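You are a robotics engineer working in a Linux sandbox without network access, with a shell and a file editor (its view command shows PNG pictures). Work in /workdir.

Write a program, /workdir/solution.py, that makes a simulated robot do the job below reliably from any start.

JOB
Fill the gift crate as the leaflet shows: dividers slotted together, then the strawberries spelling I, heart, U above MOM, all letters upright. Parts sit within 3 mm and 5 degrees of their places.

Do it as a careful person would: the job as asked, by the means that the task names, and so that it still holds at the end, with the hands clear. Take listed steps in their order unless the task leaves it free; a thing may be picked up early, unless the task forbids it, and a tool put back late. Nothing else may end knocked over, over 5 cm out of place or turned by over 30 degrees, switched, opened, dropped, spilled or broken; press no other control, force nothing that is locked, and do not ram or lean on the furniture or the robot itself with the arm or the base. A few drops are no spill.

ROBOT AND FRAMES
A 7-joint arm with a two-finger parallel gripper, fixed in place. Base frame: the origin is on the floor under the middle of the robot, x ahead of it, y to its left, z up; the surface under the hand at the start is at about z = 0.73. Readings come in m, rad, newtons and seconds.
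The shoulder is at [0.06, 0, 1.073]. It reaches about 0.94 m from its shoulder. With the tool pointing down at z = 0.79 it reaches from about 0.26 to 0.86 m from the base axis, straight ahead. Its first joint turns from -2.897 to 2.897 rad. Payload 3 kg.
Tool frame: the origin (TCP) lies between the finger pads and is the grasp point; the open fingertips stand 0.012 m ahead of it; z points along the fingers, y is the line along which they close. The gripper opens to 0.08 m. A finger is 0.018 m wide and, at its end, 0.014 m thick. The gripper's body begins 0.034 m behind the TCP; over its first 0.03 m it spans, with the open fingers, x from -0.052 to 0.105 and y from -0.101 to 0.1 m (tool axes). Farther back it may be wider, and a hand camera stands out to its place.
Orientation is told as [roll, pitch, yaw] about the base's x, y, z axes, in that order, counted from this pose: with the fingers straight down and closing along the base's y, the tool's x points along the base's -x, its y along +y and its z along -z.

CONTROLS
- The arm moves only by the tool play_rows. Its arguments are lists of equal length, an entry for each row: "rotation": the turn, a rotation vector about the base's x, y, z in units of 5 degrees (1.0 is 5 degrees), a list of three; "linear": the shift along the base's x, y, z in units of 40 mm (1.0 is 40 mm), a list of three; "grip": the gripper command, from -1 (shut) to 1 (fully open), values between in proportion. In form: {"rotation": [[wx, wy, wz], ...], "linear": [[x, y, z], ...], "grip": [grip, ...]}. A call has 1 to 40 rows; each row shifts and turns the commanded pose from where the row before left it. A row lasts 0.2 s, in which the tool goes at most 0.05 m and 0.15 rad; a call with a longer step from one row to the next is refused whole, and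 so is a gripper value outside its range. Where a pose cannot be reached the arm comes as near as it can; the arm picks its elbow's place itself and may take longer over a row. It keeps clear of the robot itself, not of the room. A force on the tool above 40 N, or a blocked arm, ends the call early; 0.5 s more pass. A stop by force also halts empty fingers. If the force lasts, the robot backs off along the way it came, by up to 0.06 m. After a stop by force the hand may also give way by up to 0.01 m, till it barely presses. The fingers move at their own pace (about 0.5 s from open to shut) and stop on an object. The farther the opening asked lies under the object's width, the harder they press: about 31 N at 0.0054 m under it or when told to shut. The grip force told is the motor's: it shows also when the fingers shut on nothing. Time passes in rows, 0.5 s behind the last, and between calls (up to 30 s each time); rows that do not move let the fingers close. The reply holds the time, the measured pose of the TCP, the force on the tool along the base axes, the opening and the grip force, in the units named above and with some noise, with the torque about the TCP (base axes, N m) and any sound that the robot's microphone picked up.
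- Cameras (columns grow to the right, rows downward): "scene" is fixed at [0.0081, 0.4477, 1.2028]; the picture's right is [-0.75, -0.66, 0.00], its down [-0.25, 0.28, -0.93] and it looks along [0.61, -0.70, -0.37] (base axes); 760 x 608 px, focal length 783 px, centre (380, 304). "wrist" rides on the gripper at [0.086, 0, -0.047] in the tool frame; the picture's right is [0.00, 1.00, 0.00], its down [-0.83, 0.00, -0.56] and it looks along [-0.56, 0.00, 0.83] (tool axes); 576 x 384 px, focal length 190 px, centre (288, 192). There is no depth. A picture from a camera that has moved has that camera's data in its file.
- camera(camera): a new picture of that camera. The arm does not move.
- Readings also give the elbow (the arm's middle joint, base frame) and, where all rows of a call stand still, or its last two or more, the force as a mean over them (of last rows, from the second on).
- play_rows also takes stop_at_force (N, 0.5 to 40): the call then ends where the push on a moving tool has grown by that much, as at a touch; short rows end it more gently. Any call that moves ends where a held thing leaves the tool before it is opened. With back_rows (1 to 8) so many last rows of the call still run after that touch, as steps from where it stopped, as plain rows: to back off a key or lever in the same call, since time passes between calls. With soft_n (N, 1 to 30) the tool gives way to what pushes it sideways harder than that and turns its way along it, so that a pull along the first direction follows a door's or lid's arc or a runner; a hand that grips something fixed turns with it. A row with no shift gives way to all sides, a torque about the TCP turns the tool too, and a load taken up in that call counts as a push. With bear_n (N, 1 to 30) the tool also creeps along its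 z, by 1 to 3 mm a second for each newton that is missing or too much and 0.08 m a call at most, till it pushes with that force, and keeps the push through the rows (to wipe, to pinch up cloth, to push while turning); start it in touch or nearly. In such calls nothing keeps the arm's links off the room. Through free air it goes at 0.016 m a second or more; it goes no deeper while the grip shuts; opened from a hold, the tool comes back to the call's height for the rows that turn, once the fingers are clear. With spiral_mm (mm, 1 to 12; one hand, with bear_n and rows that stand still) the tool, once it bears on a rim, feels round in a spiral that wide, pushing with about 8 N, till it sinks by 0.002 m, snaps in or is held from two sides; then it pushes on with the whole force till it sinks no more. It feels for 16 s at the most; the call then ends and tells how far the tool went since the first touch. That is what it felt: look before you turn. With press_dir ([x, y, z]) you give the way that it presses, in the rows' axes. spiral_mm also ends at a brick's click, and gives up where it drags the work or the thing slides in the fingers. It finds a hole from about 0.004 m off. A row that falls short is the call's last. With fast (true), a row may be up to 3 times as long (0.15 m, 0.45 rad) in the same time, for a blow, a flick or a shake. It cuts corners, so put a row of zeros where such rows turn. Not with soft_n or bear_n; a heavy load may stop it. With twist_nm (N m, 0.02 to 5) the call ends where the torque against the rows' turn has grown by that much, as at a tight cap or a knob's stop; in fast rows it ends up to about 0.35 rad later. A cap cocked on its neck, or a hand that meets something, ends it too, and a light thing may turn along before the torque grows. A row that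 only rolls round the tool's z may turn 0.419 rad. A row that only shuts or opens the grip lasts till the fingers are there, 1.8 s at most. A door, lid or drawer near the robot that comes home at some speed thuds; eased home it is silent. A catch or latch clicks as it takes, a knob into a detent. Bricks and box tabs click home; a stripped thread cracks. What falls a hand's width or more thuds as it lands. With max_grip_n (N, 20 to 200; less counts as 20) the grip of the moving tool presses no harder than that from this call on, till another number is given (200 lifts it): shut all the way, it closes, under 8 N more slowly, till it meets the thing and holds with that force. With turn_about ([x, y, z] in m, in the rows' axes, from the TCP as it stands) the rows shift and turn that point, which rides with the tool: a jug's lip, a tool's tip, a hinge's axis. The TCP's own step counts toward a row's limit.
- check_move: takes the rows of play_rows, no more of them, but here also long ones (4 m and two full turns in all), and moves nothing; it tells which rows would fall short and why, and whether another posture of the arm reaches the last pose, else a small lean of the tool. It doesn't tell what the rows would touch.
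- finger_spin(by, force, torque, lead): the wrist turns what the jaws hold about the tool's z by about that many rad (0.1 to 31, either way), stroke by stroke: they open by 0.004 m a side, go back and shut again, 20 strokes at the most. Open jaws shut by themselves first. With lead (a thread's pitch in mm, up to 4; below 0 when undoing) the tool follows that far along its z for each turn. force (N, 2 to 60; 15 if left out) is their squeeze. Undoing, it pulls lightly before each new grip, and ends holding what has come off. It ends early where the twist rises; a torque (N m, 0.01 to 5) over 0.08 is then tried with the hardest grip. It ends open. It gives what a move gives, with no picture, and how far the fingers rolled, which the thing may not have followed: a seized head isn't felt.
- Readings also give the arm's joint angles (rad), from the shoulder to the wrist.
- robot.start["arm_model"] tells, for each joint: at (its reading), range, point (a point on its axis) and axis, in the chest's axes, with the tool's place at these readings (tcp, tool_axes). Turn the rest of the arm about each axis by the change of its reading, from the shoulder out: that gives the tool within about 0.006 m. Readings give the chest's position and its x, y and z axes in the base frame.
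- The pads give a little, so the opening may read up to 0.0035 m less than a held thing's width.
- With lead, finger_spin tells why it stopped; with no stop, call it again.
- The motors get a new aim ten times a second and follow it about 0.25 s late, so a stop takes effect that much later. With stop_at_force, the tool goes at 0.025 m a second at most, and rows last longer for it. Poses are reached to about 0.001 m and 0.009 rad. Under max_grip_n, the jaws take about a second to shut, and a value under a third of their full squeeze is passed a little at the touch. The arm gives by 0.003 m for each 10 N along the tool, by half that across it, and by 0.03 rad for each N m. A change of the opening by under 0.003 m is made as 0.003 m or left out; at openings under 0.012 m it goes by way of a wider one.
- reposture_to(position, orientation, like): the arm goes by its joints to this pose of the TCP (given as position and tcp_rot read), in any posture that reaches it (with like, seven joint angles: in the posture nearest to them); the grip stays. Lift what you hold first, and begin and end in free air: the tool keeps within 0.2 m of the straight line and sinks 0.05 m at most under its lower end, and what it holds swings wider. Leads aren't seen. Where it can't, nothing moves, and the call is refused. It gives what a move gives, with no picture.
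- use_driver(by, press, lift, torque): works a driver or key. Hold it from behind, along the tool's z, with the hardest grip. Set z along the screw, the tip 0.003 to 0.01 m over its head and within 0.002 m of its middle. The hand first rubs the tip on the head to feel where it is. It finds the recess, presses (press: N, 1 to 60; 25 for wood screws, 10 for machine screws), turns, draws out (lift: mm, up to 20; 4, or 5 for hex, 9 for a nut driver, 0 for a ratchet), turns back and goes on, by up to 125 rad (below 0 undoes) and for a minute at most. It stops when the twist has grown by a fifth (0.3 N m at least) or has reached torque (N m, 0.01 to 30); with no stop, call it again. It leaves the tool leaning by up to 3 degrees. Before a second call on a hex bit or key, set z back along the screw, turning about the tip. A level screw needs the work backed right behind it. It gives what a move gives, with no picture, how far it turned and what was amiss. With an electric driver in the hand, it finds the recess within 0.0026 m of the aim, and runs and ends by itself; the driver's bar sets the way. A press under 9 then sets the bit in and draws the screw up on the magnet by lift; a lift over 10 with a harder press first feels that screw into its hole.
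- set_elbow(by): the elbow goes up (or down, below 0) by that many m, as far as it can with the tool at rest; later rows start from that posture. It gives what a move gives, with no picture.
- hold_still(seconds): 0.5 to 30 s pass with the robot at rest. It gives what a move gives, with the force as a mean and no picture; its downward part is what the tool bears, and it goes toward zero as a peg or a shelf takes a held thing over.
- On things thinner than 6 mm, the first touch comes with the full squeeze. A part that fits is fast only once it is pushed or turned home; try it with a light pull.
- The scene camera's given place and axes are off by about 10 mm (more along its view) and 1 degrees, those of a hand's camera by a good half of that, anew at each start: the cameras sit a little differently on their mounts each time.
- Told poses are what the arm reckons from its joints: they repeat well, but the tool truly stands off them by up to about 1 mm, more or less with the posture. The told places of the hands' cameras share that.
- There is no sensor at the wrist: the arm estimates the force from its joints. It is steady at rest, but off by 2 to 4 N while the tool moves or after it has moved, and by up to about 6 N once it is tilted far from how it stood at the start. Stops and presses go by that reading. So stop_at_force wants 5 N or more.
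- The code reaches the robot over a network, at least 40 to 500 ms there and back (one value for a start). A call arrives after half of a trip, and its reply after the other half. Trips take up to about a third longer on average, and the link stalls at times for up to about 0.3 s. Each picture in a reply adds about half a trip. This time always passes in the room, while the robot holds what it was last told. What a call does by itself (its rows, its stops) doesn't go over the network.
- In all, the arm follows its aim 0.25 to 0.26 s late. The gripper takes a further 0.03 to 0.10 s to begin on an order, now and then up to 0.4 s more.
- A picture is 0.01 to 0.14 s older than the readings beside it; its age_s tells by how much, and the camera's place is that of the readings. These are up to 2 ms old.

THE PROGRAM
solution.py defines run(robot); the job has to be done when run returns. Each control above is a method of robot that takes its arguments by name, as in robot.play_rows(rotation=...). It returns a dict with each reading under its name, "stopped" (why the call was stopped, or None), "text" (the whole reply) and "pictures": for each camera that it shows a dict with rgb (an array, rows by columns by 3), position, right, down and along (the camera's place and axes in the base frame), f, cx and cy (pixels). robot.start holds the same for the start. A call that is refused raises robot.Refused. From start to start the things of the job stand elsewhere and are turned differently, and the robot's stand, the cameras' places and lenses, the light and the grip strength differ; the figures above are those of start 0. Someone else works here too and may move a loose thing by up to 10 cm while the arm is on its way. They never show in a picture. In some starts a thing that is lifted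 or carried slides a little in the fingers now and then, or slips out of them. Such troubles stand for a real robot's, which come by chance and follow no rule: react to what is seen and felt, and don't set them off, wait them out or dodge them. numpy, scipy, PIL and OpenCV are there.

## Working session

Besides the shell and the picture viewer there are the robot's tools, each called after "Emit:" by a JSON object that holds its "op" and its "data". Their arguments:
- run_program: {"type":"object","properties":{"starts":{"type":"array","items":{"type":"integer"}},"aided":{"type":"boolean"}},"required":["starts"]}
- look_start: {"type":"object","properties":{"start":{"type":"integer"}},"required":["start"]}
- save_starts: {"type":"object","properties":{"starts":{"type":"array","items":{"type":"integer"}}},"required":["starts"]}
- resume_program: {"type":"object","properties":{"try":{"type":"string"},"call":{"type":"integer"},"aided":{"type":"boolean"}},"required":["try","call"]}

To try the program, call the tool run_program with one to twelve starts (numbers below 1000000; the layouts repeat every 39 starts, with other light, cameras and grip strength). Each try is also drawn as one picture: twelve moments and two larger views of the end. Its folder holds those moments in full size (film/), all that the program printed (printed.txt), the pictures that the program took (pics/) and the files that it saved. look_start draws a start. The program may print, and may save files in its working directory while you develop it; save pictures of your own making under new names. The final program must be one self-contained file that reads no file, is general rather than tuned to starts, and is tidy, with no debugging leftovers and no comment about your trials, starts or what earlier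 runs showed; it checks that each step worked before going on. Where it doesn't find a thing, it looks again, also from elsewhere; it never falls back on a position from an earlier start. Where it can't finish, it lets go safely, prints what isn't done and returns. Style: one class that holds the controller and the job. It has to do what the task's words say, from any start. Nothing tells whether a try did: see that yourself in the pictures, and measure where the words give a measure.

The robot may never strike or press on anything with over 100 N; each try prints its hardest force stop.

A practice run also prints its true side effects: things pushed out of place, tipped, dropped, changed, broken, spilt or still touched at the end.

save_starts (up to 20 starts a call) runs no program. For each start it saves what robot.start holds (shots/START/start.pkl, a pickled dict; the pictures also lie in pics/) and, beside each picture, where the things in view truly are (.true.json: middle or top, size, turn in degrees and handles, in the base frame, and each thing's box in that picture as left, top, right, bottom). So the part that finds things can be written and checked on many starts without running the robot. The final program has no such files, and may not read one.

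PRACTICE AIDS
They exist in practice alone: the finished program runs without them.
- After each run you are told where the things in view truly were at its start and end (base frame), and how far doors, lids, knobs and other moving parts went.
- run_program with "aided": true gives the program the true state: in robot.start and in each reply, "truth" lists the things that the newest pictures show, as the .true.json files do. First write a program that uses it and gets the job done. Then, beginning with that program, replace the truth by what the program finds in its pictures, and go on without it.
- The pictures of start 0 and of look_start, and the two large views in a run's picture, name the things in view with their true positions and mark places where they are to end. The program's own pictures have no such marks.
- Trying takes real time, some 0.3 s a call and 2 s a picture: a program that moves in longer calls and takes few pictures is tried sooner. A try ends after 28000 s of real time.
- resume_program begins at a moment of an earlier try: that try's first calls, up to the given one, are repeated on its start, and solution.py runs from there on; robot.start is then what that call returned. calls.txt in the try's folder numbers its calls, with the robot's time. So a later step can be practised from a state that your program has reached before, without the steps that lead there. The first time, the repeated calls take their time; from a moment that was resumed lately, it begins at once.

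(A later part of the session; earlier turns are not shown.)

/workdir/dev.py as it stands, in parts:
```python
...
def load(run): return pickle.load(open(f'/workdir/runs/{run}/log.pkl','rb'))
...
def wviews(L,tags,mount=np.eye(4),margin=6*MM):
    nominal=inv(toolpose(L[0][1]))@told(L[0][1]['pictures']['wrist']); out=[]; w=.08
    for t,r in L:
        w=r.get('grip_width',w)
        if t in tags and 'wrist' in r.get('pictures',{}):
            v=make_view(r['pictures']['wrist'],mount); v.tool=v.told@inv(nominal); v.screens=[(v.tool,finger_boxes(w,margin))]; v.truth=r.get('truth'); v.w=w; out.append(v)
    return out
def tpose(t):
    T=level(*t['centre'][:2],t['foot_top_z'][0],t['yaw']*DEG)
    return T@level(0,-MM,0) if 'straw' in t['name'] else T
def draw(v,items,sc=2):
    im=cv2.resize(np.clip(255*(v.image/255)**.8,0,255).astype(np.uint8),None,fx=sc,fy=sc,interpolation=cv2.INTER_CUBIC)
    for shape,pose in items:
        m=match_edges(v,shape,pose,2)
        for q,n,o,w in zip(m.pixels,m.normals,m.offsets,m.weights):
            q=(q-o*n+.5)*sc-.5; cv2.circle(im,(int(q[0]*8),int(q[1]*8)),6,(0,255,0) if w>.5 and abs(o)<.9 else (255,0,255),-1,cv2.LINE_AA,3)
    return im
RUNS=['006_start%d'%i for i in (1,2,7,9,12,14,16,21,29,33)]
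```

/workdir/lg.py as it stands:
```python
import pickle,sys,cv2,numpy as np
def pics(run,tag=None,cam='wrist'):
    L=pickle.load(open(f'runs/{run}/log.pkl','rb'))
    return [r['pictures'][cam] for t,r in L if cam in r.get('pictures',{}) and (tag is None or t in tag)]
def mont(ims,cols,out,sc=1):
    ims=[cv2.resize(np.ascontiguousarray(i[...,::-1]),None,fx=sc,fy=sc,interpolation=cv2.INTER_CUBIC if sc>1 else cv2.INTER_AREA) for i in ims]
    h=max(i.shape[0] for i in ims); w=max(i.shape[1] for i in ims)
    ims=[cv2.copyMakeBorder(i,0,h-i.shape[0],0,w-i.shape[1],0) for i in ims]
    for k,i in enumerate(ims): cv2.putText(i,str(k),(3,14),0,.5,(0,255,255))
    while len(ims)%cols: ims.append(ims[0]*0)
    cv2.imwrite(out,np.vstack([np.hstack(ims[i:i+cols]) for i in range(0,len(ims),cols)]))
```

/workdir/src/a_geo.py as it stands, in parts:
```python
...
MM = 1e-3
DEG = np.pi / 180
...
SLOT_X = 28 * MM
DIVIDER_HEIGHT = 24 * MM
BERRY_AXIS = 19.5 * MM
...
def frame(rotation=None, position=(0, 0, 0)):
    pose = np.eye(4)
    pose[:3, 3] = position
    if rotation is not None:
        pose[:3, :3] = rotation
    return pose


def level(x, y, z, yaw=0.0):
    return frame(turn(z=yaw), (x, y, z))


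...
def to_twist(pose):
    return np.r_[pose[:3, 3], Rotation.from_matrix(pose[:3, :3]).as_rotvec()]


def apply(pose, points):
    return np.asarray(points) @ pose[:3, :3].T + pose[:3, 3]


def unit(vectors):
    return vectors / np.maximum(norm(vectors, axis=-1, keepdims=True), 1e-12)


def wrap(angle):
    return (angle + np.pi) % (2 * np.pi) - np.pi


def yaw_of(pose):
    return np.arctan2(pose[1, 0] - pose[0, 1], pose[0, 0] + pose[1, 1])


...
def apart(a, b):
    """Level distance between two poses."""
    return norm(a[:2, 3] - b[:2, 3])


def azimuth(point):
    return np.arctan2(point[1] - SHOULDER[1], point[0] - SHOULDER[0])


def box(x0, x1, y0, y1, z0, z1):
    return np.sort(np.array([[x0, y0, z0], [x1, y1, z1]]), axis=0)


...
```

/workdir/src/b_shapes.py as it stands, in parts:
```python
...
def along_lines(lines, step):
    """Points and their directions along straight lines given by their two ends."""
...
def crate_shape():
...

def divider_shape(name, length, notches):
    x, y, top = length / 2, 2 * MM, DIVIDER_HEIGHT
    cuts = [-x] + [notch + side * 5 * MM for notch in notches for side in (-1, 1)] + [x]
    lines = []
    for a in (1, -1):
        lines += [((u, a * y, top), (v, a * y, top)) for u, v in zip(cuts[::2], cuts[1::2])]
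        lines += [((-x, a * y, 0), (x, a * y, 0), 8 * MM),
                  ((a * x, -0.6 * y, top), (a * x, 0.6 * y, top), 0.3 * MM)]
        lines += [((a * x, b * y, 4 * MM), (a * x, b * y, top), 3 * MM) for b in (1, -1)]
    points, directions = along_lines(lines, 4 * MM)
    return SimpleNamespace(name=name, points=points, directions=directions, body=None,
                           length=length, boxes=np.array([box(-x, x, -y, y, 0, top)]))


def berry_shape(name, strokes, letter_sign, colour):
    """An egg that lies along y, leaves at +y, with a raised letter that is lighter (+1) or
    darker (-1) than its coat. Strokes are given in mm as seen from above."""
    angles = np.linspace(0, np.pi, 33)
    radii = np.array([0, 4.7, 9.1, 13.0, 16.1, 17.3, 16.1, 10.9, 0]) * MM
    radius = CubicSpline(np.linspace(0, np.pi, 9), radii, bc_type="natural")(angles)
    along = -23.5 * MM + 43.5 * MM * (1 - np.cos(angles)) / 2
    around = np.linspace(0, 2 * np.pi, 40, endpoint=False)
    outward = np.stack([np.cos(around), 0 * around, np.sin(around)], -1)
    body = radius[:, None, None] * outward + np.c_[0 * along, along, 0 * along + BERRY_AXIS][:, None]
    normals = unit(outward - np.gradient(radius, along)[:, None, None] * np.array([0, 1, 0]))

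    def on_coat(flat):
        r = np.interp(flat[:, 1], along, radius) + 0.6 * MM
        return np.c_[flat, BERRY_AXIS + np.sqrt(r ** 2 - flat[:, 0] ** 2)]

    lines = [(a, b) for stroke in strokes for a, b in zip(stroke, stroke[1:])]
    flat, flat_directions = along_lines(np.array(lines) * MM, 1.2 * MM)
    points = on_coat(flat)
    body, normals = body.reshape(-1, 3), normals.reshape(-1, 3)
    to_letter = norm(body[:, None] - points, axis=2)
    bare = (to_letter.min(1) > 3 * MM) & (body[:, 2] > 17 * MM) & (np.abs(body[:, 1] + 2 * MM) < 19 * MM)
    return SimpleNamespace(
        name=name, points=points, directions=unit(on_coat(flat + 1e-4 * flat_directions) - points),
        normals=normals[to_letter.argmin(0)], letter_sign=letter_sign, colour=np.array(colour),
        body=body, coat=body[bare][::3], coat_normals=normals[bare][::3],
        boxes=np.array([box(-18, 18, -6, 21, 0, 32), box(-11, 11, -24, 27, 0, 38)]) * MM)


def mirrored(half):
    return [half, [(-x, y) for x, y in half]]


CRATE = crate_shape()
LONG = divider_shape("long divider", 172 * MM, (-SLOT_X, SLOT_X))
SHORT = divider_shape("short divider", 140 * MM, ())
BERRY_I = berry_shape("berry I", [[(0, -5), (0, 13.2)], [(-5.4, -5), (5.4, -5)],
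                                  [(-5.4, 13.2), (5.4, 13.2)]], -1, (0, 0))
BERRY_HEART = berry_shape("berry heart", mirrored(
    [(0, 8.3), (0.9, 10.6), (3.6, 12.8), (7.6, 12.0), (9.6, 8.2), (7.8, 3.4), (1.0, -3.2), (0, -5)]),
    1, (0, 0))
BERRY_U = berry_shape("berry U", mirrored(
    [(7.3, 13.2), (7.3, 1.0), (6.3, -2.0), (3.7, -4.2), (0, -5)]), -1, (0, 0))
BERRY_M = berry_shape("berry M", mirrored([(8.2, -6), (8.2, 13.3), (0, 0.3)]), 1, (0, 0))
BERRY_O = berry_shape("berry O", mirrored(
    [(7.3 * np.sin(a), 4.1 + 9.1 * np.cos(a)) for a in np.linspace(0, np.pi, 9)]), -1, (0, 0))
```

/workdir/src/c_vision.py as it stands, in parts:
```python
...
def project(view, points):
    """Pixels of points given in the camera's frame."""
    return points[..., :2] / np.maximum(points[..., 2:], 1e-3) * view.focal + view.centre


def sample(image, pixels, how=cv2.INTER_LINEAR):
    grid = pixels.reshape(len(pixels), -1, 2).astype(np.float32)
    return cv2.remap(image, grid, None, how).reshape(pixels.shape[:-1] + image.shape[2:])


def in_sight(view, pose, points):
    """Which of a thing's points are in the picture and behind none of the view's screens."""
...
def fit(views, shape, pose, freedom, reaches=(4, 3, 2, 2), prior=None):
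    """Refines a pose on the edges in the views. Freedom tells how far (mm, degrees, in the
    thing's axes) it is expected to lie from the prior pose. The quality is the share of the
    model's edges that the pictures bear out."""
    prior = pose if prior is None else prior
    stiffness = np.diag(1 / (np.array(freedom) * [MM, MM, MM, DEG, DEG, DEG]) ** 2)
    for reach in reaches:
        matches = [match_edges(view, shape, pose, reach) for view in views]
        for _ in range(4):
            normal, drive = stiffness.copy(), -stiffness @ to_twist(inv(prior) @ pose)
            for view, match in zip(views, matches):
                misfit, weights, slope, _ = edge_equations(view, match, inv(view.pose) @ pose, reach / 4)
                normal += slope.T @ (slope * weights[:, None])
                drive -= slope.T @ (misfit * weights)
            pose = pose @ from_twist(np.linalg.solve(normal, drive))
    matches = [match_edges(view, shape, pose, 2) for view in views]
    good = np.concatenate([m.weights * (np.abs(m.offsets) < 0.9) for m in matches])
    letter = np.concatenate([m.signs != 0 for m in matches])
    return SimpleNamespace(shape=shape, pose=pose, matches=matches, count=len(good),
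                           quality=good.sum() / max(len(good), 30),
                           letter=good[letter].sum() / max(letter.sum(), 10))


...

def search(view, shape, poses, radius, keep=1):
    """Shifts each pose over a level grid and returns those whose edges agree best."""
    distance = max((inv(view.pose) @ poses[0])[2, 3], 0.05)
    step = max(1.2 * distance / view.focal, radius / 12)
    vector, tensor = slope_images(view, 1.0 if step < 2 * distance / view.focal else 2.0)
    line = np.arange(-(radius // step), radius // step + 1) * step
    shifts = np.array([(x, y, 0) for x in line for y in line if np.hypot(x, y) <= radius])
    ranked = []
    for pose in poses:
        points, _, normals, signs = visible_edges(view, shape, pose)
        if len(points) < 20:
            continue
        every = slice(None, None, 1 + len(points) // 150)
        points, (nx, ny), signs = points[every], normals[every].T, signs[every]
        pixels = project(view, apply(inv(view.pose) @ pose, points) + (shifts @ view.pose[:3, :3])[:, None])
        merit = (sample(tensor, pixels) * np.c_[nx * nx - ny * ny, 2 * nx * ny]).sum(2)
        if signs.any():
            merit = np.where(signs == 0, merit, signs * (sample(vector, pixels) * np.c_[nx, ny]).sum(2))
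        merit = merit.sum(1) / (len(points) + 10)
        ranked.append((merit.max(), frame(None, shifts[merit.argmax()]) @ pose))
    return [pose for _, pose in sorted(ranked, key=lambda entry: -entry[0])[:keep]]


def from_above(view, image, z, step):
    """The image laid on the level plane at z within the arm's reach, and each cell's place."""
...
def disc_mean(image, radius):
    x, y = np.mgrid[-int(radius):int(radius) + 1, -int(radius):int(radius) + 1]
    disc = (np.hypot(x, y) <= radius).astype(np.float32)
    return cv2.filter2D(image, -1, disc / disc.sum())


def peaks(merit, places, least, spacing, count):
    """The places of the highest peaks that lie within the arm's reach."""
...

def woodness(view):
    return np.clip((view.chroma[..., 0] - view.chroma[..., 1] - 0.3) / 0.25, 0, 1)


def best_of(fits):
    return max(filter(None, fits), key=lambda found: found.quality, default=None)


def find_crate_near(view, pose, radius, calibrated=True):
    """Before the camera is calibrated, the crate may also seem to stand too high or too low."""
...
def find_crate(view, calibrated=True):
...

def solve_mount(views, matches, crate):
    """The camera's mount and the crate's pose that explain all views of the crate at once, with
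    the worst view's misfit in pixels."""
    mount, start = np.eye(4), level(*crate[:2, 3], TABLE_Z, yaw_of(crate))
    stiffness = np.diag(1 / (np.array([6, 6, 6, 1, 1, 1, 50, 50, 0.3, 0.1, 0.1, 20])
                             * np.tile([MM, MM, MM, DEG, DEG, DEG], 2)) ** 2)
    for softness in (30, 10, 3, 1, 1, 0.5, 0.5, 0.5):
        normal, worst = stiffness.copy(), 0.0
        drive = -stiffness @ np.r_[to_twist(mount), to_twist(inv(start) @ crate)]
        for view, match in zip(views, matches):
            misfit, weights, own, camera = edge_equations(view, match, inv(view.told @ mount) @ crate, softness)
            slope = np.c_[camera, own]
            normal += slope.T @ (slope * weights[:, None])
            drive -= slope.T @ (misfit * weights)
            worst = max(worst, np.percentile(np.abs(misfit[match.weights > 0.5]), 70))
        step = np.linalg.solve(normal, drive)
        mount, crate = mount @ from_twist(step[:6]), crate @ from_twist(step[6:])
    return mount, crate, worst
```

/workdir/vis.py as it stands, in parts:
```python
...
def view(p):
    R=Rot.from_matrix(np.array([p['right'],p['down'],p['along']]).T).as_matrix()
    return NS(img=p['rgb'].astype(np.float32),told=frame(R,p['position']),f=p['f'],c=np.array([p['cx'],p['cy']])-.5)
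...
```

View /workdir/v/a.png

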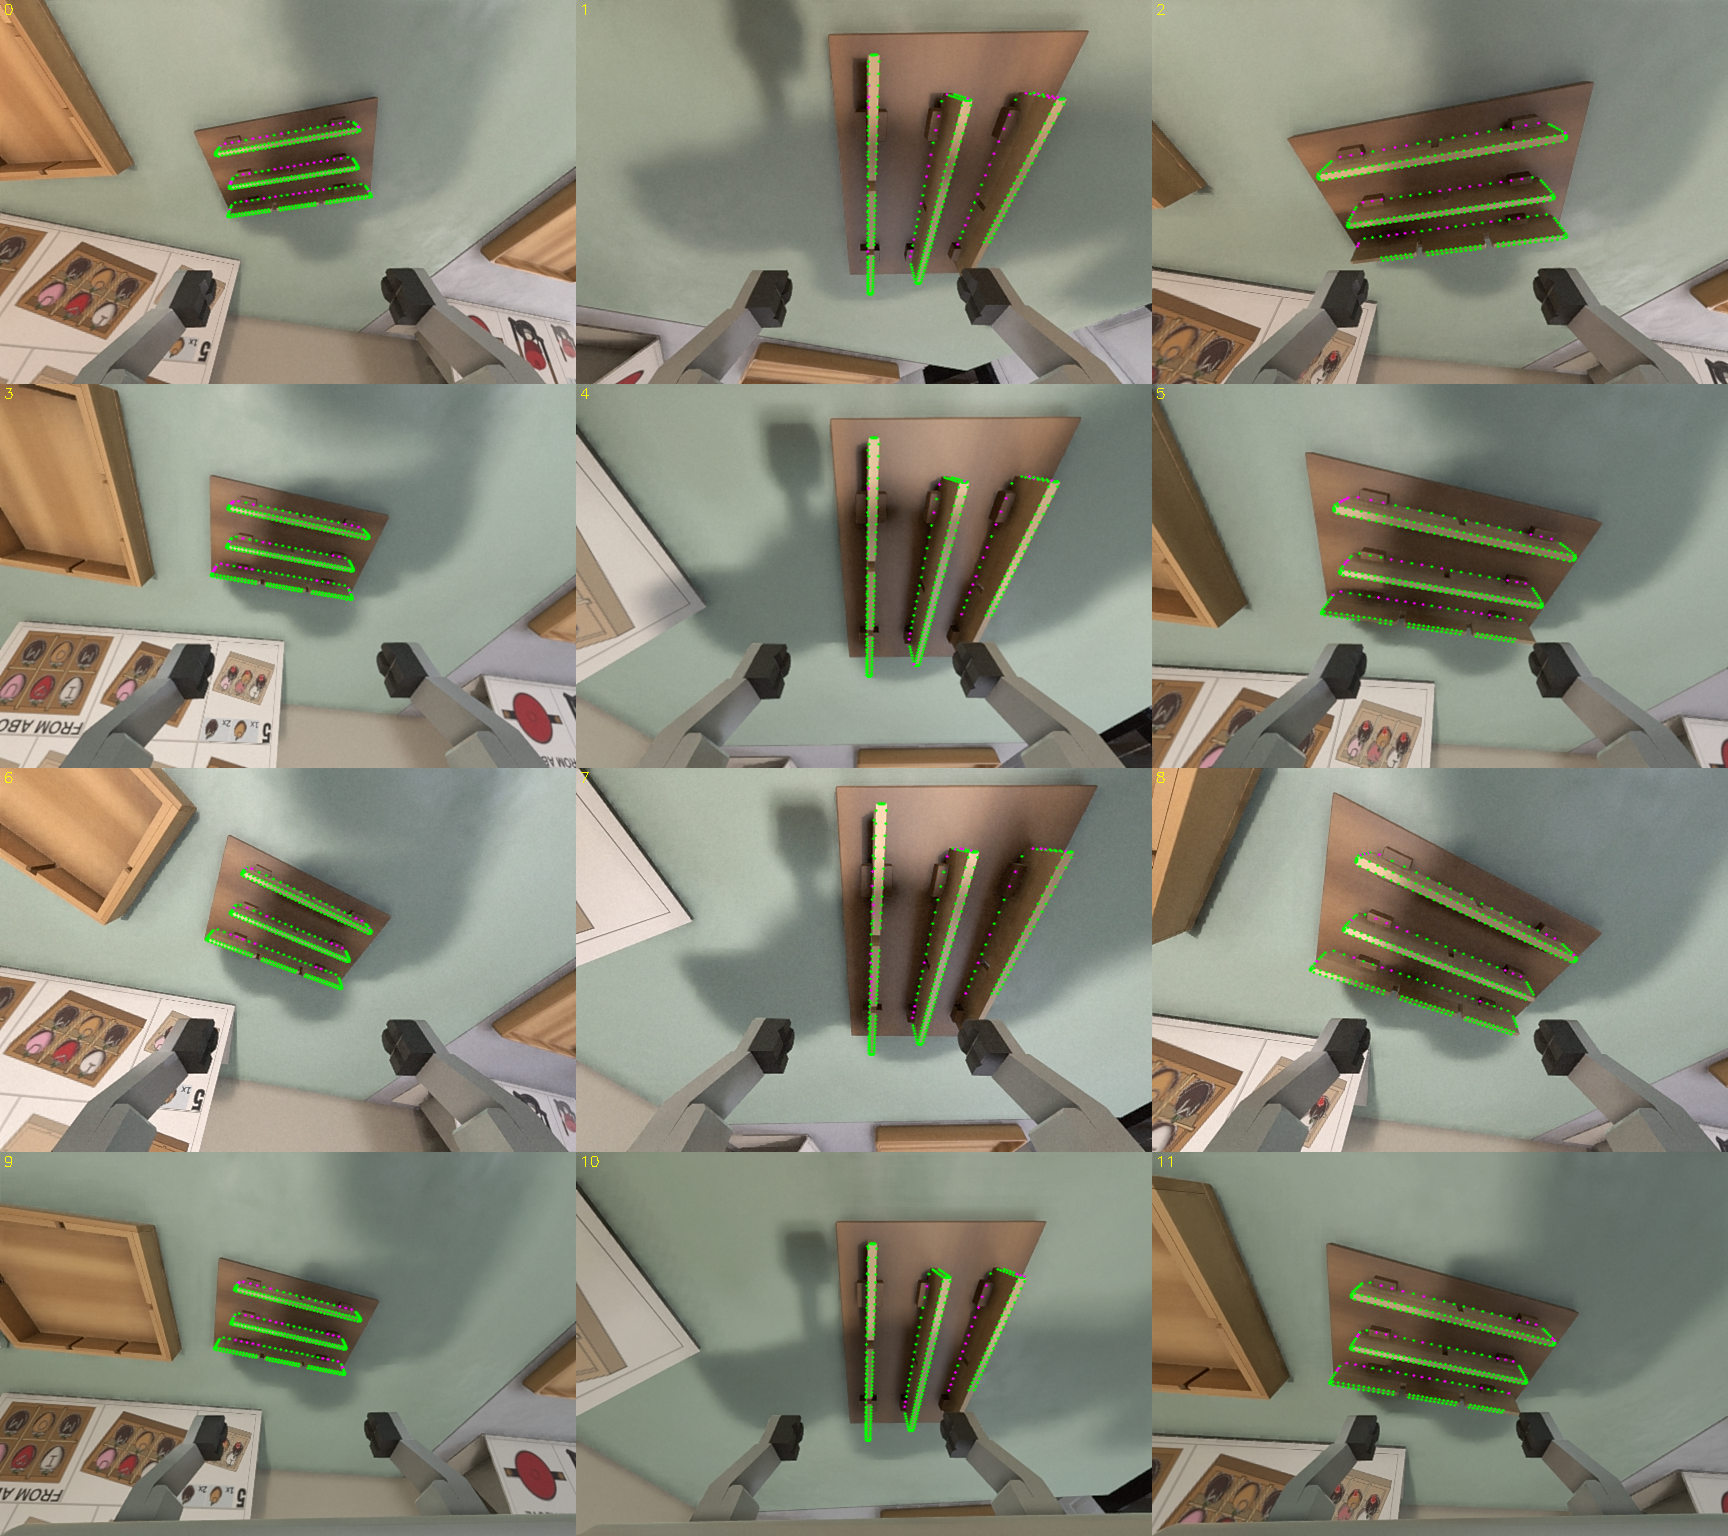

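```bash
cd /workdir && python - <<'E'
s=open('src/b_shapes.py').read()
a=s.index('CRATE = crate_shape()')
s=s[:a]+'''CRATE = crate_shape()
RACK = rack_shape()
LEAFLET = leaflet_shape()
LONG = divider_shape("long divider", 172 * MM, (-SLOT_X, SLOT_X))
SHORT = divider_shape("short divider", 140 * MM, ())
BERRY_I = berry_shape("berry I", -1, (0.135, 0.11, 0.15), [
    [(0, -5), (0, 13.2)], [(-5.4, -5), (5.4, -5)], [(-5.4, 13.2), (5.4, 13.2)]])
BERRY_HEART = berry_shape("berry heart", 1, (0.95, 0.13, -0.6), mirrored(
    [(0, 8.3), (0.9, 10.6), (3.6, 12.8), (7.6, 12.0), (9.6, 8.2), (7.8, 3.4), (1.0, -3.2), (0, -5)]))
BERRY_U = berry_shape("berry U", -1, (0.40, 0.24, -0.05), mirrored(
    [(7.3, 13.2), (7.3, 1.0), (6.3, -2.0), (3.7, -4.2), (0, -5)]))
BERRY_M = berry_shape("berry M", 1, (0.27, 0.04, -0.9), mirrored([(8.2, -6), (8.2, 13.3), (0, 0.3)]))
BERRY_O = berry_shape("berry O", -1, (0.34, -0.21, -0.35), mirrored(
    [(7.3 * np.sin(a), 4.1 + 9.1 * np.cos(a)) for a in np.linspace(0, np.pi, 9)]))
BERRIES = (BERRY_I, BERRY_HEART, BERRY_U, BERRY_M, BERRY_O)
'''
s=s.replace('def berry_shape(name, strokes, letter_sign, colour):','def berry_shape(name, letter_sign, colour, strokes):')
s=s.replace('def divider_shape(','''def rack_shape():
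    x, y = 95 * MM, 60 * MM
    lines = [line for a in (1, -1) for z in (0, RACK_TOP)
             for line in (((-x, a * y, z), (x, a * y, z)), ((a * x, -y, z), (a * x, y, z)))]
    points, directions = along_lines(lines, 5 * MM)
    return SimpleNamespace(name="rack", points=points, directions=directions, body=None,
                           boxes=np.array([box(-x, x, -y, y, 0, RACK_TOP)]))


def leaflet_shape():
    """A board that leans back from its front edge, where its origin lies."""
    x, depth, top = 0.21, 0.185, 0.265
    lines = [((-x, 0, 2 * MM), (x, 0, 2 * MM))]
    lines += [((a * x, 0, 2 * MM), (a * x, 0.7 * depth, 0.7 * top)) for a in (1, -1)]
    points, directions = along_lines(lines, 6 * MM)
    steps = [box(-x, x, (k + 0.5) / 12 * depth, depth, 0, (k + 0.45) / 12 * top) for k in range(12)]
    return SimpleNamespace(name="leaflet", points=points, directions=directions, body=None,
                           boxes=np.array(steps))


def divider_shape(''')
open('src/b_shapes.py','w').write(s)
s=open('src/a_geo.py').read()
s=s.replace('DIVIDER_HEIGHT = 24 * MM','RACK_TOP = 8 * MM\nRACK_PITCH = 40 * MM\nDIVIDER_HEIGHT = 24 * MM')
open('src/a_geo.py','w').write(s)
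E
cat > t7.py <<'E'
from dev import *
M=pickle.load(open('mounts.pkl','rb')); ims=[]
for run in RUNS:
    L=load(run); lf=[t for _,r in L for t in r.get('truth') or [] if t['name']=='crate leaflet']
    if not lf: continue
    T=tpose(lf[0])@level(0,-.0965,0)
    vs=wviews(L,['survey','rack','berries'],M[run]); g=fit(vs,LEAFLET,T,(5,5,3,5,.3,2),(6,4,3,2))
    print(run,round(g.quality,2),(to_twist(inv(T)@g.pose)/[MM,MM,MM,DEG,DEG,DEG]).round(1),lf[0]['size'])
    ims.append(draw(vs[0],[(LEAFLET,T)],1))
    ims.append(draw(vs[4],[(LEAFLET,T)],1))
mont(ims[:6],3,'v/a.png')
E
python t7.py
```

```text
006_start1 1.0 [ 0.8  1.1  3.2  5.9 -0.1  0.1] [0.42, 0.193, 0.265]
006_start2 0.86 [1.  2.5 1.4 8.  0.4 0.3] [0.42, 0.193, 0.265]
006_start7 1.0 [-1.5  2.7  2.6  2.2  0.2  0.1] [0.42, 0.193, 0.265]
006_start9 0.98 [ 0.3  1.3  2.2  5.8 -0.   0.2] [0.42, 0.193, 0.265]
006_start12 1.0 [ 0.8 -0.   3.8  5.5  0.  -0.1] [0.42, 0.193, 0.265]
006_start14 0.73 [ 0.1  9.2 -0.6  4.5  0.6  0.5] [0.42, 0.193, 0.265]
006_start16 0.81 [ 1.4  4.6 -0.3 -0.1 -0.1 -0.5] [0.42, 0.193, 0.265]
006_start21 0.99 [-1.5 10.4 -3.2  5.   0.1 -0.3] [0.42, 0.193, 0.265]
006_start29 0.95 [-0.3  2.   2.3  2.5  0.1  0.1] [0.42, 0.193, 0.265]
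006_start33 0.98 [-0.5 -5.1  6.8 -0.1  0.1  0.3] [0.42, 0.193, 0.265]
```

View /workdir/v/a.png

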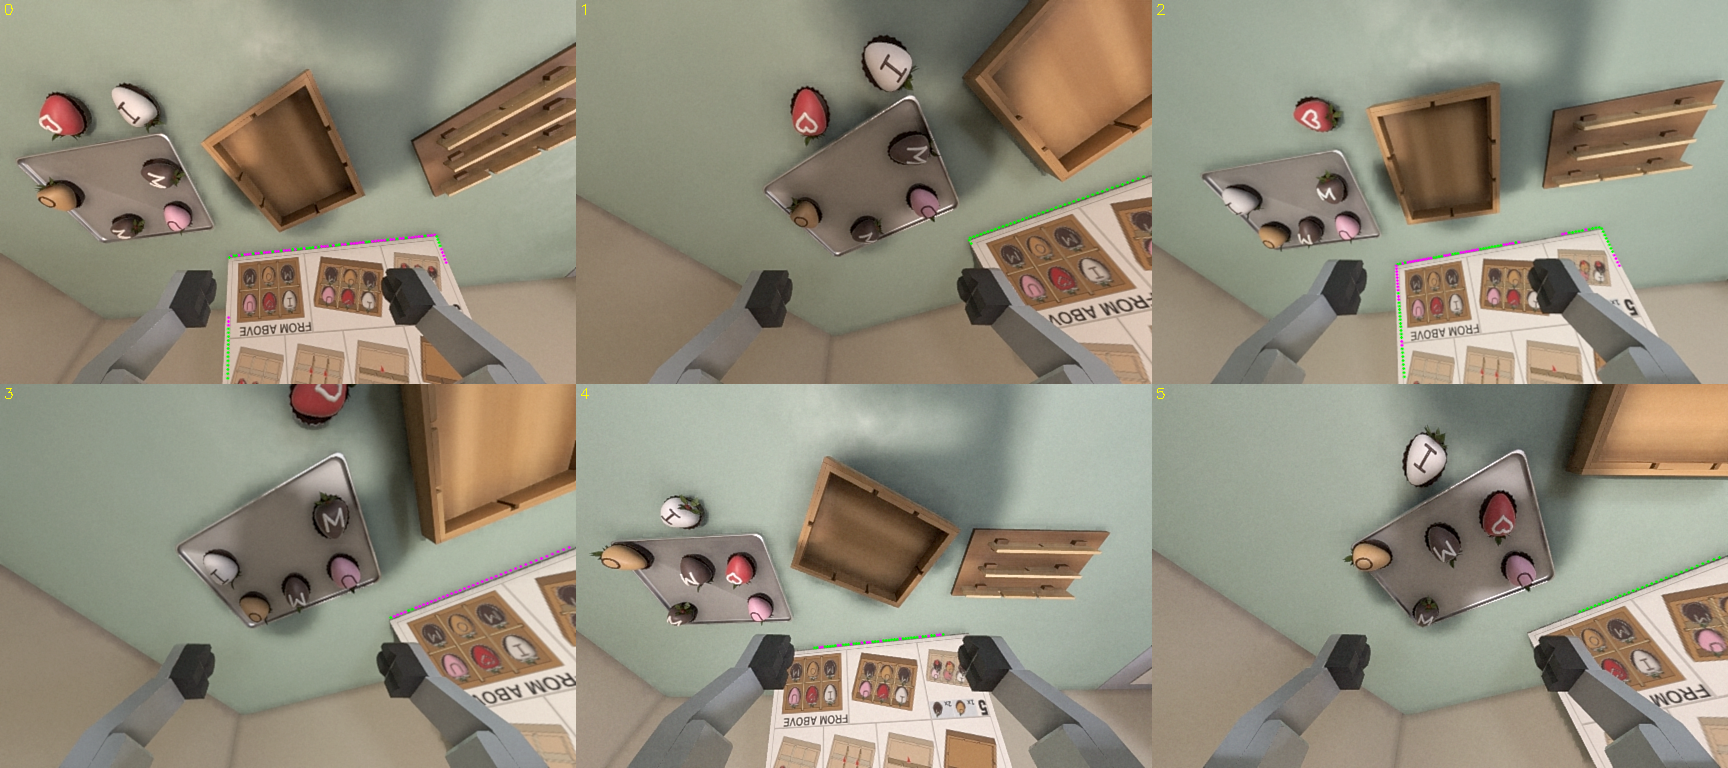

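```bash
cd /workdir && python - <<'E'
s=open('src/b_shapes.py').read()
s=s.replace("x, depth, top = 0.21, 0.185, 0.265","x, depth, top = 0.21, 0.15, 0.265")
open('src/b_shapes.py','w').write(s)
s=open('src/c_vision.py').read()
s=s.replace('''    return SimpleNamespace(shape=shape, pose=pose, matches=matches, count=len(good),
''','''    points = np.vstack([m.points for m in matches])
    return SimpleNamespace(shape=shape, pose=pose, matches=matches, points=points, good=good,
''')
s=s.replace('''    line = np.arange(-(radius // step), radius // step + 1) * step
    shifts = np.array([(x, y, 0) for x in line for y in line if np.hypot(x, y) <= radius])
    ranked = []
''','''    shifts, ranked = level_grid(radius, step), []
''')
s=s.replace('''def search(view''','''def level_grid(radius, step):
    line = np.arange(-(radius // step), radius // step + 1) * step
    return np.array([(x, y, 0) for x in line for y in line if np.hypot(x, y) <= radius])


def search(view''')
a=s.index('def woodness'); b=s.index('def best_of')
s=s[:a]+'''def woodness(view):
    return np.clip((view.chroma[..., 0] - view.chroma[..., 1] - 0.25) / 0.15, 0, 1)


def greenness(view):
    return np.clip((0.11 - view.chroma[..., 0]) / 0.05, 0, 1) * (view.chroma[..., 1] > -0.12)


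'''+s[b:]
a=s.index('def solve_mount')
s=s[:a]+'''def find_leaflet(view, near):
    """The leaflet's front edge has paper behind it, and bare table before it and at its ends."""
    along = np.linspace(-0.2, 0.2, 41)
    paper = [(x, 6 * MM, 10 * MM) for x in along]
    bare = [(x, -8 * MM, 0) for x in along] + [(x, y * MM, 0) for x in (-0.23, 0.23) for y in range(0, 30, 4)]
    paper += [(x, y * MM, 1.77 * y * MM) for x in (-0.204, 0.204) for y in range(8, 100, 8)]
    green = greenness(view)
    white = (1 - green) * (1 - woodness(view)) * (view.light > -0.15)
    shifts, best = level_grid(0.2, 6 * MM), (0.55, None)
    for yaw in np.arange(-44, 45, 2) * DEG:
        pose = level(*near[:2], TABLE_Z, azimuth(near) - np.pi / 2 + yaw)
        merit = sum(sample(image, project(view, apply(inv(view.pose), apply(pose, points) + shifts[:, None]))).mean(1)
                    for image, points in ((white - green, paper), (green - white, bare))) / 2
        if merit.max() > best[0]:
            best = merit.max(), frame(None, shifts[merit.argmax()]) @ pose
    return best[1]


def find_divider_near(view, pose, radius):
    """An upright divider that stands about at this pose; its length tells which kind it is."""
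    fits = {}
    for shape in (LONG, SHORT):
        for start in search(view, shape, [pose @ level(0, 0, 0, yaw * DEG) for yaw in (-2, 0, 2)], radius):
            fits[shape.name] = fit([view], shape, start, (10, 10, 0.5, 0.5, 0.3, 5), (3, 2, 2))
    found = fits.get(LONG.name)
    if found:
        ends = [found.good[side * found.points[:, 0] > SHORT.length / 2 + 3 * MM] for side in (1, -1)]
        if min(end.mean() if len(end) else 1 for end in ends) < 0.55:
            found = fits.get(SHORT.name)
    return found if found and found.quality > 0.7 else None


def find_rack(view):
    wood, places = from_above(view, woodness(view), TABLE_Z + RACK_TOP, 5 * MM)
    fits = []
    for x, y, _ in peaks(disc_mean(wood, 11) - 0.5 * disc_mean(wood, 26), places, 0.2, 0.06, 4):
        poses = [level(x, y, TABLE_Z, yaw) for yaw in np.arange(0, 180, 3) * DEG]
        fits += [fit([view], RACK, start, (30, 30, 0.5, 0.1, 0.1, 20), (5, 3, 2, 2))
                 for start in search(view, RACK, poses, 45 * MM, keep=3)]
    return best_of(fits)


def colour_misfit(shape, chroma, light):
    """Squared distance from a berry's colour, in units of its usual spread."""
    spread = 0.045 + 0.09 * np.abs(shape.colour[:2])
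    return (((chroma - shape.colour[:2]) / spread) ** 2).sum(-1) + ((light - shape.colour[2]) / 0.4) ** 2


def is_berry(view, found):
    """Whether outline, letter and colour all bear out a fit."""
    shape, camera = found.shape, inv(view.pose) @ found.pose
    facing = (unit(inv(camera)[:3, 3] - shape.coat) * shape.coat_normals).sum(1) > 0.4
    coat = shape.coat[facing & in_sight(view, found.pose, shape.coat)]
    if len(coat) < 10 or found.quality < 0.62 or found.letter < 0.55:
        return False
    pixels = project(view, apply(camera, coat))
    chroma, light = np.median(sample(view.chroma, pixels), 0), np.median(sample(view.light, pixels))
    return colour_misfit(shape, chroma, light) < 9


def find_berry_near(view, shape, poses, radius):
    fits = [fit([view], shape, start, (8, 8, 3, 2, 2, 15), (3, 2, 2, 2))
            for start in search(view, shape, poses, radius, keep=3)]
    return best_of(found for found in fits if is_berry(view, found))


def roundness(view, z, step):
    """For each level place, how much of a berry-sized ring of edges lies around it."""
    colours, _ = from_above(view, np.dstack([view.light, 2 * view.chroma]), z, step)
    gx, gy = (cv2.Sobel(colours, cv2.CV_32F, *order) / 8 for order in ((1, 0), (0, 1)))
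    xx, xy, yy = (gx * gx).sum(2), (gx * gy).sum(2), (gy * gy).sum(2)
    size = xx + yy + 0.05 ** 2
    y, x = np.mgrid[-12:13, -12:13]
    ring = np.exp(-((np.hypot(x, y) * step - 21 * MM) / (5 * MM)) ** 2)
    angle = 2 * np.arctan2(y, x)
    return (cv2.filter2D((xx - yy) / size, -1, ring * np.cos(angle))
            + cv2.filter2D(2 * xy / size, -1, ring * np.sin(angle))) / ring.sum()


def find_berries(view):
    """All upright berries that the view shows."""
    z, step, berries = TABLE_Z + 2 * MM, 2.5 * MM, []
    rings = np.clip(roundness(view, z + BERRY_AXIS, step), 0, 0.4)
    for shape in BERRIES:
        likely = np.exp(-colour_misfit(shape, view.chroma, view.light) / 6).astype(np.float32)
        likely, places = from_above(view, likely, z + BERRY_AXIS, step)
        for x, y, _ in peaks(disc_mean(likely, 5.5) * rings, places, 0.03, 0.03, 6):
            poses = [level(x, y, z, yaw) for yaw in np.arange(0, 360, 10) * DEG]
            if all(apart(poses[0], other.pose) > 0.02 for other in berries):
                found = find_berry_near(view, shape, poses, 14 * MM)
                if found and all(apart(found.pose, other.pose) > 0.02 for other in berries):
                    berries.append(found)
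    return berries


'''+s[a:]
open('src/c_vision.py','w').write(s)
E
cat > t8.py <<'E'
from dev import *
M=pickle.load(open('mounts.pkl','rb')); ims=[]
NAMES={'white':BERRY_I,'red':BERRY_HEART,'pink':BERRY_U,'brown':BERRY_M,'beige':BERRY_O}
for run in RUNS:
    L=load(run); lf=[t for _,r in L for t in r.get('truth') or [] if t['name']=='crate leaflet']
    T=tpose(lf[0])@level(0,-.0965,0)
    sv=wviews(L,['survey'],M[run])[0]; t=time.time(); cr=find_crate(sv); t1=time.time()
    g=find_leaflet(sv,cr.pose[:3,3]+.2*np.array([np.cos(azimuth(cr.pose[:3,3])),np.sin(azimuth(cr.pose[:3,3])),0]))
    print(run,'crate %.2f %.1fs'%(cr.quality,t1-t),'leaflet',None if g is None else (to_twist(inv(T)@g)/[MM,MM,MM,DEG,DEG,DEG]).round(0)[[0,1,5]],'%.1fs'%(time.time()-t1))
    for v in [sv]+wviews(L,['rack'],M[run])[:1]:
        t=time.time(); r=find_rack(v); R=[tpose(t) for t in v.truth if 'rack' in t['name']]
        if r and R:
            ds=[find_divider_near(v,r.pose@level(0,k*RACK_PITCH,RACK_TOP),8*MM) for k in(-1,0,1)]
            print('   rack q %.2f d %.1f'%(r.quality,apart(r.pose,R[0])*1e3),[d and (d.shape.name[:4],round(float(d.quality),2)) for d in ds],'%.1fs'%(time.time()-t))
        else: print('   rack',r and r.quality,len(R))
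    for v in [sv]+wviews(L,['berries'],M[run]):
        t=time.time(); bs=find_berries(v); tr=[(NAMES[t['name'].split()[0]],tpose(t)) for t in v.truth if 'straw' in t['name']]
        ok=lambda b,s,T:b.shape is s and apart(b.pose,T)<.008 and abs(wrap(yaw_of(b.pose)-yaw_of(T)))<.15
        print('   berries',len(bs),'of',len(tr),'missed',[s.name for s,T in tr if not any(ok(b,s,T) for b in bs)],'false',[(b.shape.name,round(float(b.quality),2),round(float(b.letter),2),b.pose[:3,3].round(2)) for b in bs if not any(ok(b,s,T) for s,T in tr)],'%.1fs'%(time.time()-t))
E
python t8.py
```

```text
006_start1 crate 0.97 0.5s leaflet [2. 0. 0.] 1.2s
   rack q 0.83 d 1.1 [None, ('shor', 0.92), ('shor', 0.94)] 1.0s
   rack q 0.75 d 1.2 [('long', 0.91), ('shor', 0.88), ('shor', 0.89)] 1.1s
   berries 12 of 6 missed [] false [('berry heart', 0.78, 0.7, array([ 0.99, -0.01,  0.73])), ('berry heart', 0.83, 0.75, array([ 1.  , -0.2 ,  0.73])), ('berry U', 0.76, 0.57, array([ 0.98, -0.05,  0.73])), ('berry M', 0.69, 0.76, array([ 0.9 , -0.04,  0.73])), ('berry M', 0.65, 0.6, array([ 0.87, -0.13,  0.73])), ('berry M', 0.69, 0.74, array([ 0.87, -0.22,  0.73]))] 4.3s
   berries 10 of 6 missed [] false [('berry I', 0.68, 0.81, array([ 0.69, -0.34,  0.73])), ('berry M', 0.84, 0.75, array([ 0.87, -0.2 ,  0.73])), ('berry O', 0.65, 0.55, array([ 0.9 , -0.16,  0.73])), ('berry O', 0.63, 0.66, array([ 0.84, -0.16,  0.73]))] 4.6s
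   berries 9 of 6 missed [] false [('berry I', 0.62, 0.69, array([ 0.69, -0.33,  0.73])), ('berry I', 0.64, 0.73, array([ 0.57, -0.44,  0.73])), ('berry O', 0.64, 0.68, array([ 0.93, -0.14,  0.73]))] 7.2s
006_start2 crate 0.92 0.5s leaflet [-1.  1. -1.] 1.9s
   rack q 0.77 d 258.9 [None, None, None] 1.7s
   rack q 0.77 d 0.9 [('long', 0.87), ('shor', 0.93), ('shor', 0.92)] 2.2s
   berries 9 of 6 missed [] false [('berry I', 0.66, 0.67, array([0.75, 0.32, 0.73])), ('berry M', 0.68, 0.69, array([0.73, 0.61, 0.73])), ('berry M', 0.7, 0.66, array([0.77, 0.53, 0.73]))] 3.5s
   berries 9 of 6 missed [] false [('berry M', 0.63, 0.61, array([0.76, 0.54, 0.73])), ('berry O', 0.64, 0.7, array([0.78, 0.49, 0.73])), ('berry O', 0.64, 0.62, array([0.8 , 0.54, 0.73]))] 4.6s
   berries 7 of 6 missed ['berry heart'] false [('berry O', 0.65, 0.56, array([0.82, 0.55, 0.73])), ('berry O', 0.69, 0.61, array([0.79, 0.52, 0.73]))] 5.4s
006_start7 crate 0.91 0.3s leaflet [-7. -0. -0.] 1.1s
   rack q 0.77 d 2.0 [('long', 0.77), ('shor', 0.9), ('shor', 0.87)] 1.2s
   rack q 0.97 d 0.7 [('long', 0.95), ('shor', 0.93), ('shor', 0.96)] 1.4s
   berries 10 of 6 missed ['berry U', 'berry M'] false [('berry I', 0.8, 1.0, array([0.99, 0.04, 0.73])), ('berry heart', 0.8, 0.72, array([ 0.98, -0.01,  0.73])), ('berry U', 0.8, 0.67, array([ 0.97, -0.05,  0.73])), ('berry M', 0.8, 0.86, array([0.89, 0.05, 0.73])), ('berry M', 0.68, 0.73, array([ 0.88, -0.04,  0.73])), ('berry M', 0.72, 0.6, array([ 0.87, -0.12,  0.73]))] 4.9s
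   berries 11 of 6 missed [] false [('berry U', 0.77, 0.84, array([0.97, 0.02, 0.73])), ('berry U', 0.78, 0.89, array([0.99, 0.04, 0.73])), ('berry M', 0.66, 0.62, array([ 0.86, -0.11,  0.73])), ('berry M', 0.72, 0.69, array([ 0.89, -0.01,  0.73])), ('berry M', 0.75, 0.71, array([ 0.89, -0.11,  0.73]))] 6.4s
   berries 8 of 6 missed [] false [('berry M', 0.73, 0.64, array([ 0.88, -0.11,  0.73])), ('berry M', 0.72, 0.75, array([ 0.9 , -0.1 ,  0.73]))] 6.4s
006_start9 crate 0.93 0.4s leaflet [-2. -7. -0.] 2.0s
   rack q 0.76 d 1.5 [('long', 0.87), ('shor', 0.83), ('shor', 0.93)] 1.5s
   rack q 0.67 d 261.5 [('shor', 0.75), None, None] 1.9s
   berries 12 of 6 missed [] false [('berry I', 0.63, 0.65, array([ 0.69, -0.29,  0.73])), ('berry heart', 0.72, 0.63, array([ 0.97, -0.11,  0.73])), ('berry U', 0.77, 0.84, array([ 0.96, -0.15,  0.73])), ('berry M', 0.73, 0.72, array([ 0.87, -0.23,  0.73])), ('berry M', 0.77, 0.79, array([ 0.86, -0.3 ,  0.73])), ('berry O', 0.69, 0.65, array([ 0.89, -0.1 ,  0.73]))] 4.4s
   berries 12 of 6 missed [] false [('berry I', 0.74, 0.65, array([ 0.99, -0.17,  0.73])), ('berry heart', 0.63, 0.59, array([ 0.98, -0.23,  0.73])), ('berry M', 0.63, 0.61, array([ 0.87, -0.29,  0.73])), ('berry M', 0.63, 0.6, array([ 0.86, -0.2 ,  0.73])), ('berry M', 0.68, 0.81, array([ 0.88, -0.1 ,  0.73])), ('berry O', 0.63, 0.64, array([ 0.89, -0.24,  0.73]))] 5.9s
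   berries 11 of 6 missed [] false [('berry heart', 0.65, 0.62, array([ 0.99, -0.22,  0.73])), ('berry M', 0.64, 0.61, array([ 0.87, -0.29,  0.73])), ('berry M', 0.63, 0.6, array([ 0.87, -0.21,  0.73])), ('berry O', 0.69, 0.59, array([ 0.9 , -0.24,  0.73])), ('berry O', 0.74, 0.72, array([ 0.87, -0.24,  0.73]))] 6.4s
006_start12 crate 0.95 0.3s leaflet [ 0. -8.  0.] 1.9s
   rack q 0.77 d 1.5 [('shor', 0.78), ('shor', 0.88), ('shor', 0.94)] 1.7s
   rack q 0.92 d 1.8 [('long', 0.96), ('shor', 0.94), ('shor', 0.95)] 1.8s
   berries 10 of 6 missed ['berry U', 'berry M', 'berry O', 'berry M'] false [('berry I', 0.84, 0.97, array([ 0.99, -0.16,  0.73])), ('berry I', 0.65, 0.73, array([ 0.86, -0.27,  0.73])), ('berry heart', 0.81, 0.74, array([ 0.97, -0.21,  0.73])), ('berry U', 0.83, 0.84, array([ 0.96, -0.25,  0.73])), ('berry M', 0.87, 0.85, array([ 0.91, -0.15,  0.73])), ('berry M', 0.75, 0.77, array([ 0.88, -0.22,  0.73])), ('berry M', 0.81, 0.87, array([ 0.86, -0.31,  0.73])), ('berry M', 0.85, 0.93, array([ 0.86, -0.39,  0.73]))] 5.4s
   berries 13 of 6 missed [] false [('berry I', 0.68, 0.83, array([ 0.81, -0.17,  0.73])), ('berry I', 0.83, 0.9, array([ 0.96, -0.27,  0.73])), ('berry U', 0.75, 0.77, array([ 0.95, -0.18,  0.73])), ('berry M', 0.68, 0.64, array([ 0.88, -0.2 ,  0.73])), ('berry M', 0.68, 0.67, array([ 0.85, -0.29,  0.73])), ('berry O', 0.79, 0.75, array([ 0.86, -0.33,  0.73])), ('berry O', 0.76, 0.74, array([ 0.98, -0.17,  0.73]))] 6.7s
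   berries 10 of 6 missed [] false [('berry I', 0.72, 0.73, array([ 0.98, -0.26,  0.73])), ('berry M', 0.66, 0.66, array([ 0.88, -0.28,  0.73])), ('berry M', 0.65, 0.65, array([ 0.86, -0.29,  0.73])), ('berry O', 0.65, 0.6, array([ 0.9 , -0.32,  0.73]))] 6.9s
006_start14 crate 0.93 0.4s leaflet [-2.  0. -2.] 1.5s
   rack q 0.91 d 5.4 [None, ('shor', 0.89), ('shor', 0.92)] 1.5s
   rack q 0.65 d 1.5 [('long', 0.91), ('shor', 0.91), ('shor', 0.93)] 1.6s
   berries 9 of 6 missed [] false [('berry I', 0.65, 0.73, array([0.92, 0.1 , 0.73])), ('berry M', 0.71, 0.65, array([ 0.94, -0.16,  0.73])), ('berry M', 0.66, 0.55, array([ 0.94, -0.23,  0.73]))] 4.4s
   berries 10 of 6 missed [] false [('berry M', 0.66, 0.65, array([ 0.95, -0.22,  0.73])), ('berry M', 0.68, 0.6, array([ 0.96, -0.13,  0.73])), ('berry O', 0.64, 0.56, array([ 0.98, -0.18,  0.73])), ('berry O', 0.63, 0.69, array([ 0.92, -0.18,  0.73]))] 5.8s
   berries 8 of 6 missed [] false [('berry M', 0.62, 0.57, array([ 0.96, -0.22,  0.73])), ('berry M', 0.71, 0.8, array([ 0.98, -0.22,  0.73]))] 6.5s
006_start16 crate 0.87 0.4s leaflet [-0.  2. -0.] 2.1s
   rack q 0.79 d 1.2 [('long', 0.88), ('shor', 0.86), ('shor', 0.92)] 1.6s
   rack q 0.98 d 0.2 [('long', 0.89), ('shor', 0.94), ('shor', 0.97)] 1.7s
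   berries 12 of 6 missed [] false [('berry I', 0.72, 0.67, array([0.7 , 0.35, 0.73])), ('berry heart', 0.73, 0.6, array([0.78, 0.64, 0.73])), ('berry U', 0.79, 0.67, array([0.81, 0.6 , 0.73])), ('berry M', 0.75, 0.69, array([0.71, 0.65, 0.73])), ('berry M', 0.7, 0.66, array([0.77, 0.48, 0.73])), ('berry O', 0.68, 0.67, array([0.71, 0.6 , 0.73]))] 5.1s
   berries 9 of 6 missed [] false [('berry U', 0.68, 0.77, array([0.76, 0.65, 0.73])), ('berry M', 0.69, 0.62, array([0.77, 0.5 , 0.73])), ('berry M', 0.65, 0.56, array([0.72, 0.58, 0.73]))] 5.6s
   berries 8 of 6 missed [] false [('berry M', 0.85, 0.82, array([0.76, 0.49, 0.73])), ('berry M', 0.74, 0.87, array([0.71, 0.58, 0.73]))] 5.6s
006_start21 crate 0.86 0.4s leaflet [-3.  4. -0.] 1.6s
   rack q 0.94 d 2.1 [None, None, ('shor', 0.85)] 1.4s
   rack q 0.71 d 1.2 [('long', 0.75), ('shor', 0.83), ('shor', 0.83)] 1.6s
   berries 7 of 6 missed ['berry O'] false [('berry I', 0.63, 0.72, array([ 0.86, -0.12,  0.73])), ('berry O', 0.84, 0.96, array([ 0.84, -0.3 ,  0.73]))] 4.0s
   berries 6 of 6 missed [] false [] 3.8s
   berries 5 of 6 missed ['berry heart'] false [] 5.0s
006_start29 crate 0.82 2.1s leaflet [ 3. -0. -1.] 2.1s
   rack q 0.77 d 2.5 [None, ('shor', 0.84), ('shor', 0.77)] 1.9s
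   rack q 0.54 d 2.0 [None, None, ('shor', 0.78)] 2.0s
   berries 8 of 6 missed ['berry O'] false [('berry U', 0.82, 0.78, array([0.77, 0.65, 0.73])), ('berry M', 0.84, 0.83, array([0.75, 0.53, 0.73])), ('berry O', 0.87, 1.0, array([0.85, 0.26, 0.73]))] 5.3s
   berries 6 of 6 missed [] false [] 5.4s
   berries 6 of 6 missed [] false [] 6.5s
006_start33 crate 0.95 0.5s leaflet [-5.  1. -1.] 1.9s
   rack q 0.76 d 3.5 [('long', 0.88), ('shor', 0.88), ('shor', 0.89)] 1.7s
   rack q 0.71 d 270.9 [('long', 0.72), None, None] 1.9s
   berries 12 of 6 missed [] false [('berry I', 0.67, 0.7, array([0.73, 0.52, 0.73])), ('berry U', 0.89, 0.92, array([0.88, 0.51, 0.73])), ('berry M', 0.8, 0.75, array([0.78, 0.56, 0.73])), ('berry M', 0.65, 0.62, array([0.82, 0.47, 0.73])), ('berry M', 0.69, 0.66, array([0.86, 0.4 , 0.73])), ('berry O', 0.81, 0.8, array([0.79, 0.51, 0.73]))] 5.9s
   berries 12 of 6 missed [] false [('berry heart', 0.76, 0.76, array([0.81, 0.6 , 0.73])), ('berry U', 0.73, 0.71, array([0.84, 0.55, 0.73])), ('berry M', 0.73, 0.82, array([0.84, 0.41, 0.73])), ('berry M', 0.7, 0.7, array([0.8 , 0.5 , 0.73])), ('berry M', 0.73, 0.78, array([0.75, 0.57, 0.73])), ('berry O', 0.78, 0.82, array([0.77, 0.53, 0.73]))] 6.3s
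   berries 9 of 6 missed [] false [('berry M', 0.7, 0.61, array([0.85, 0.41, 0.73])), ('berry M', 0.72, 0.65, array([0.79, 0.51, 0.73])), ('berry M', 0.75, 0.82, array([0.86, 0.43, 0.73]))] 5.4s
```

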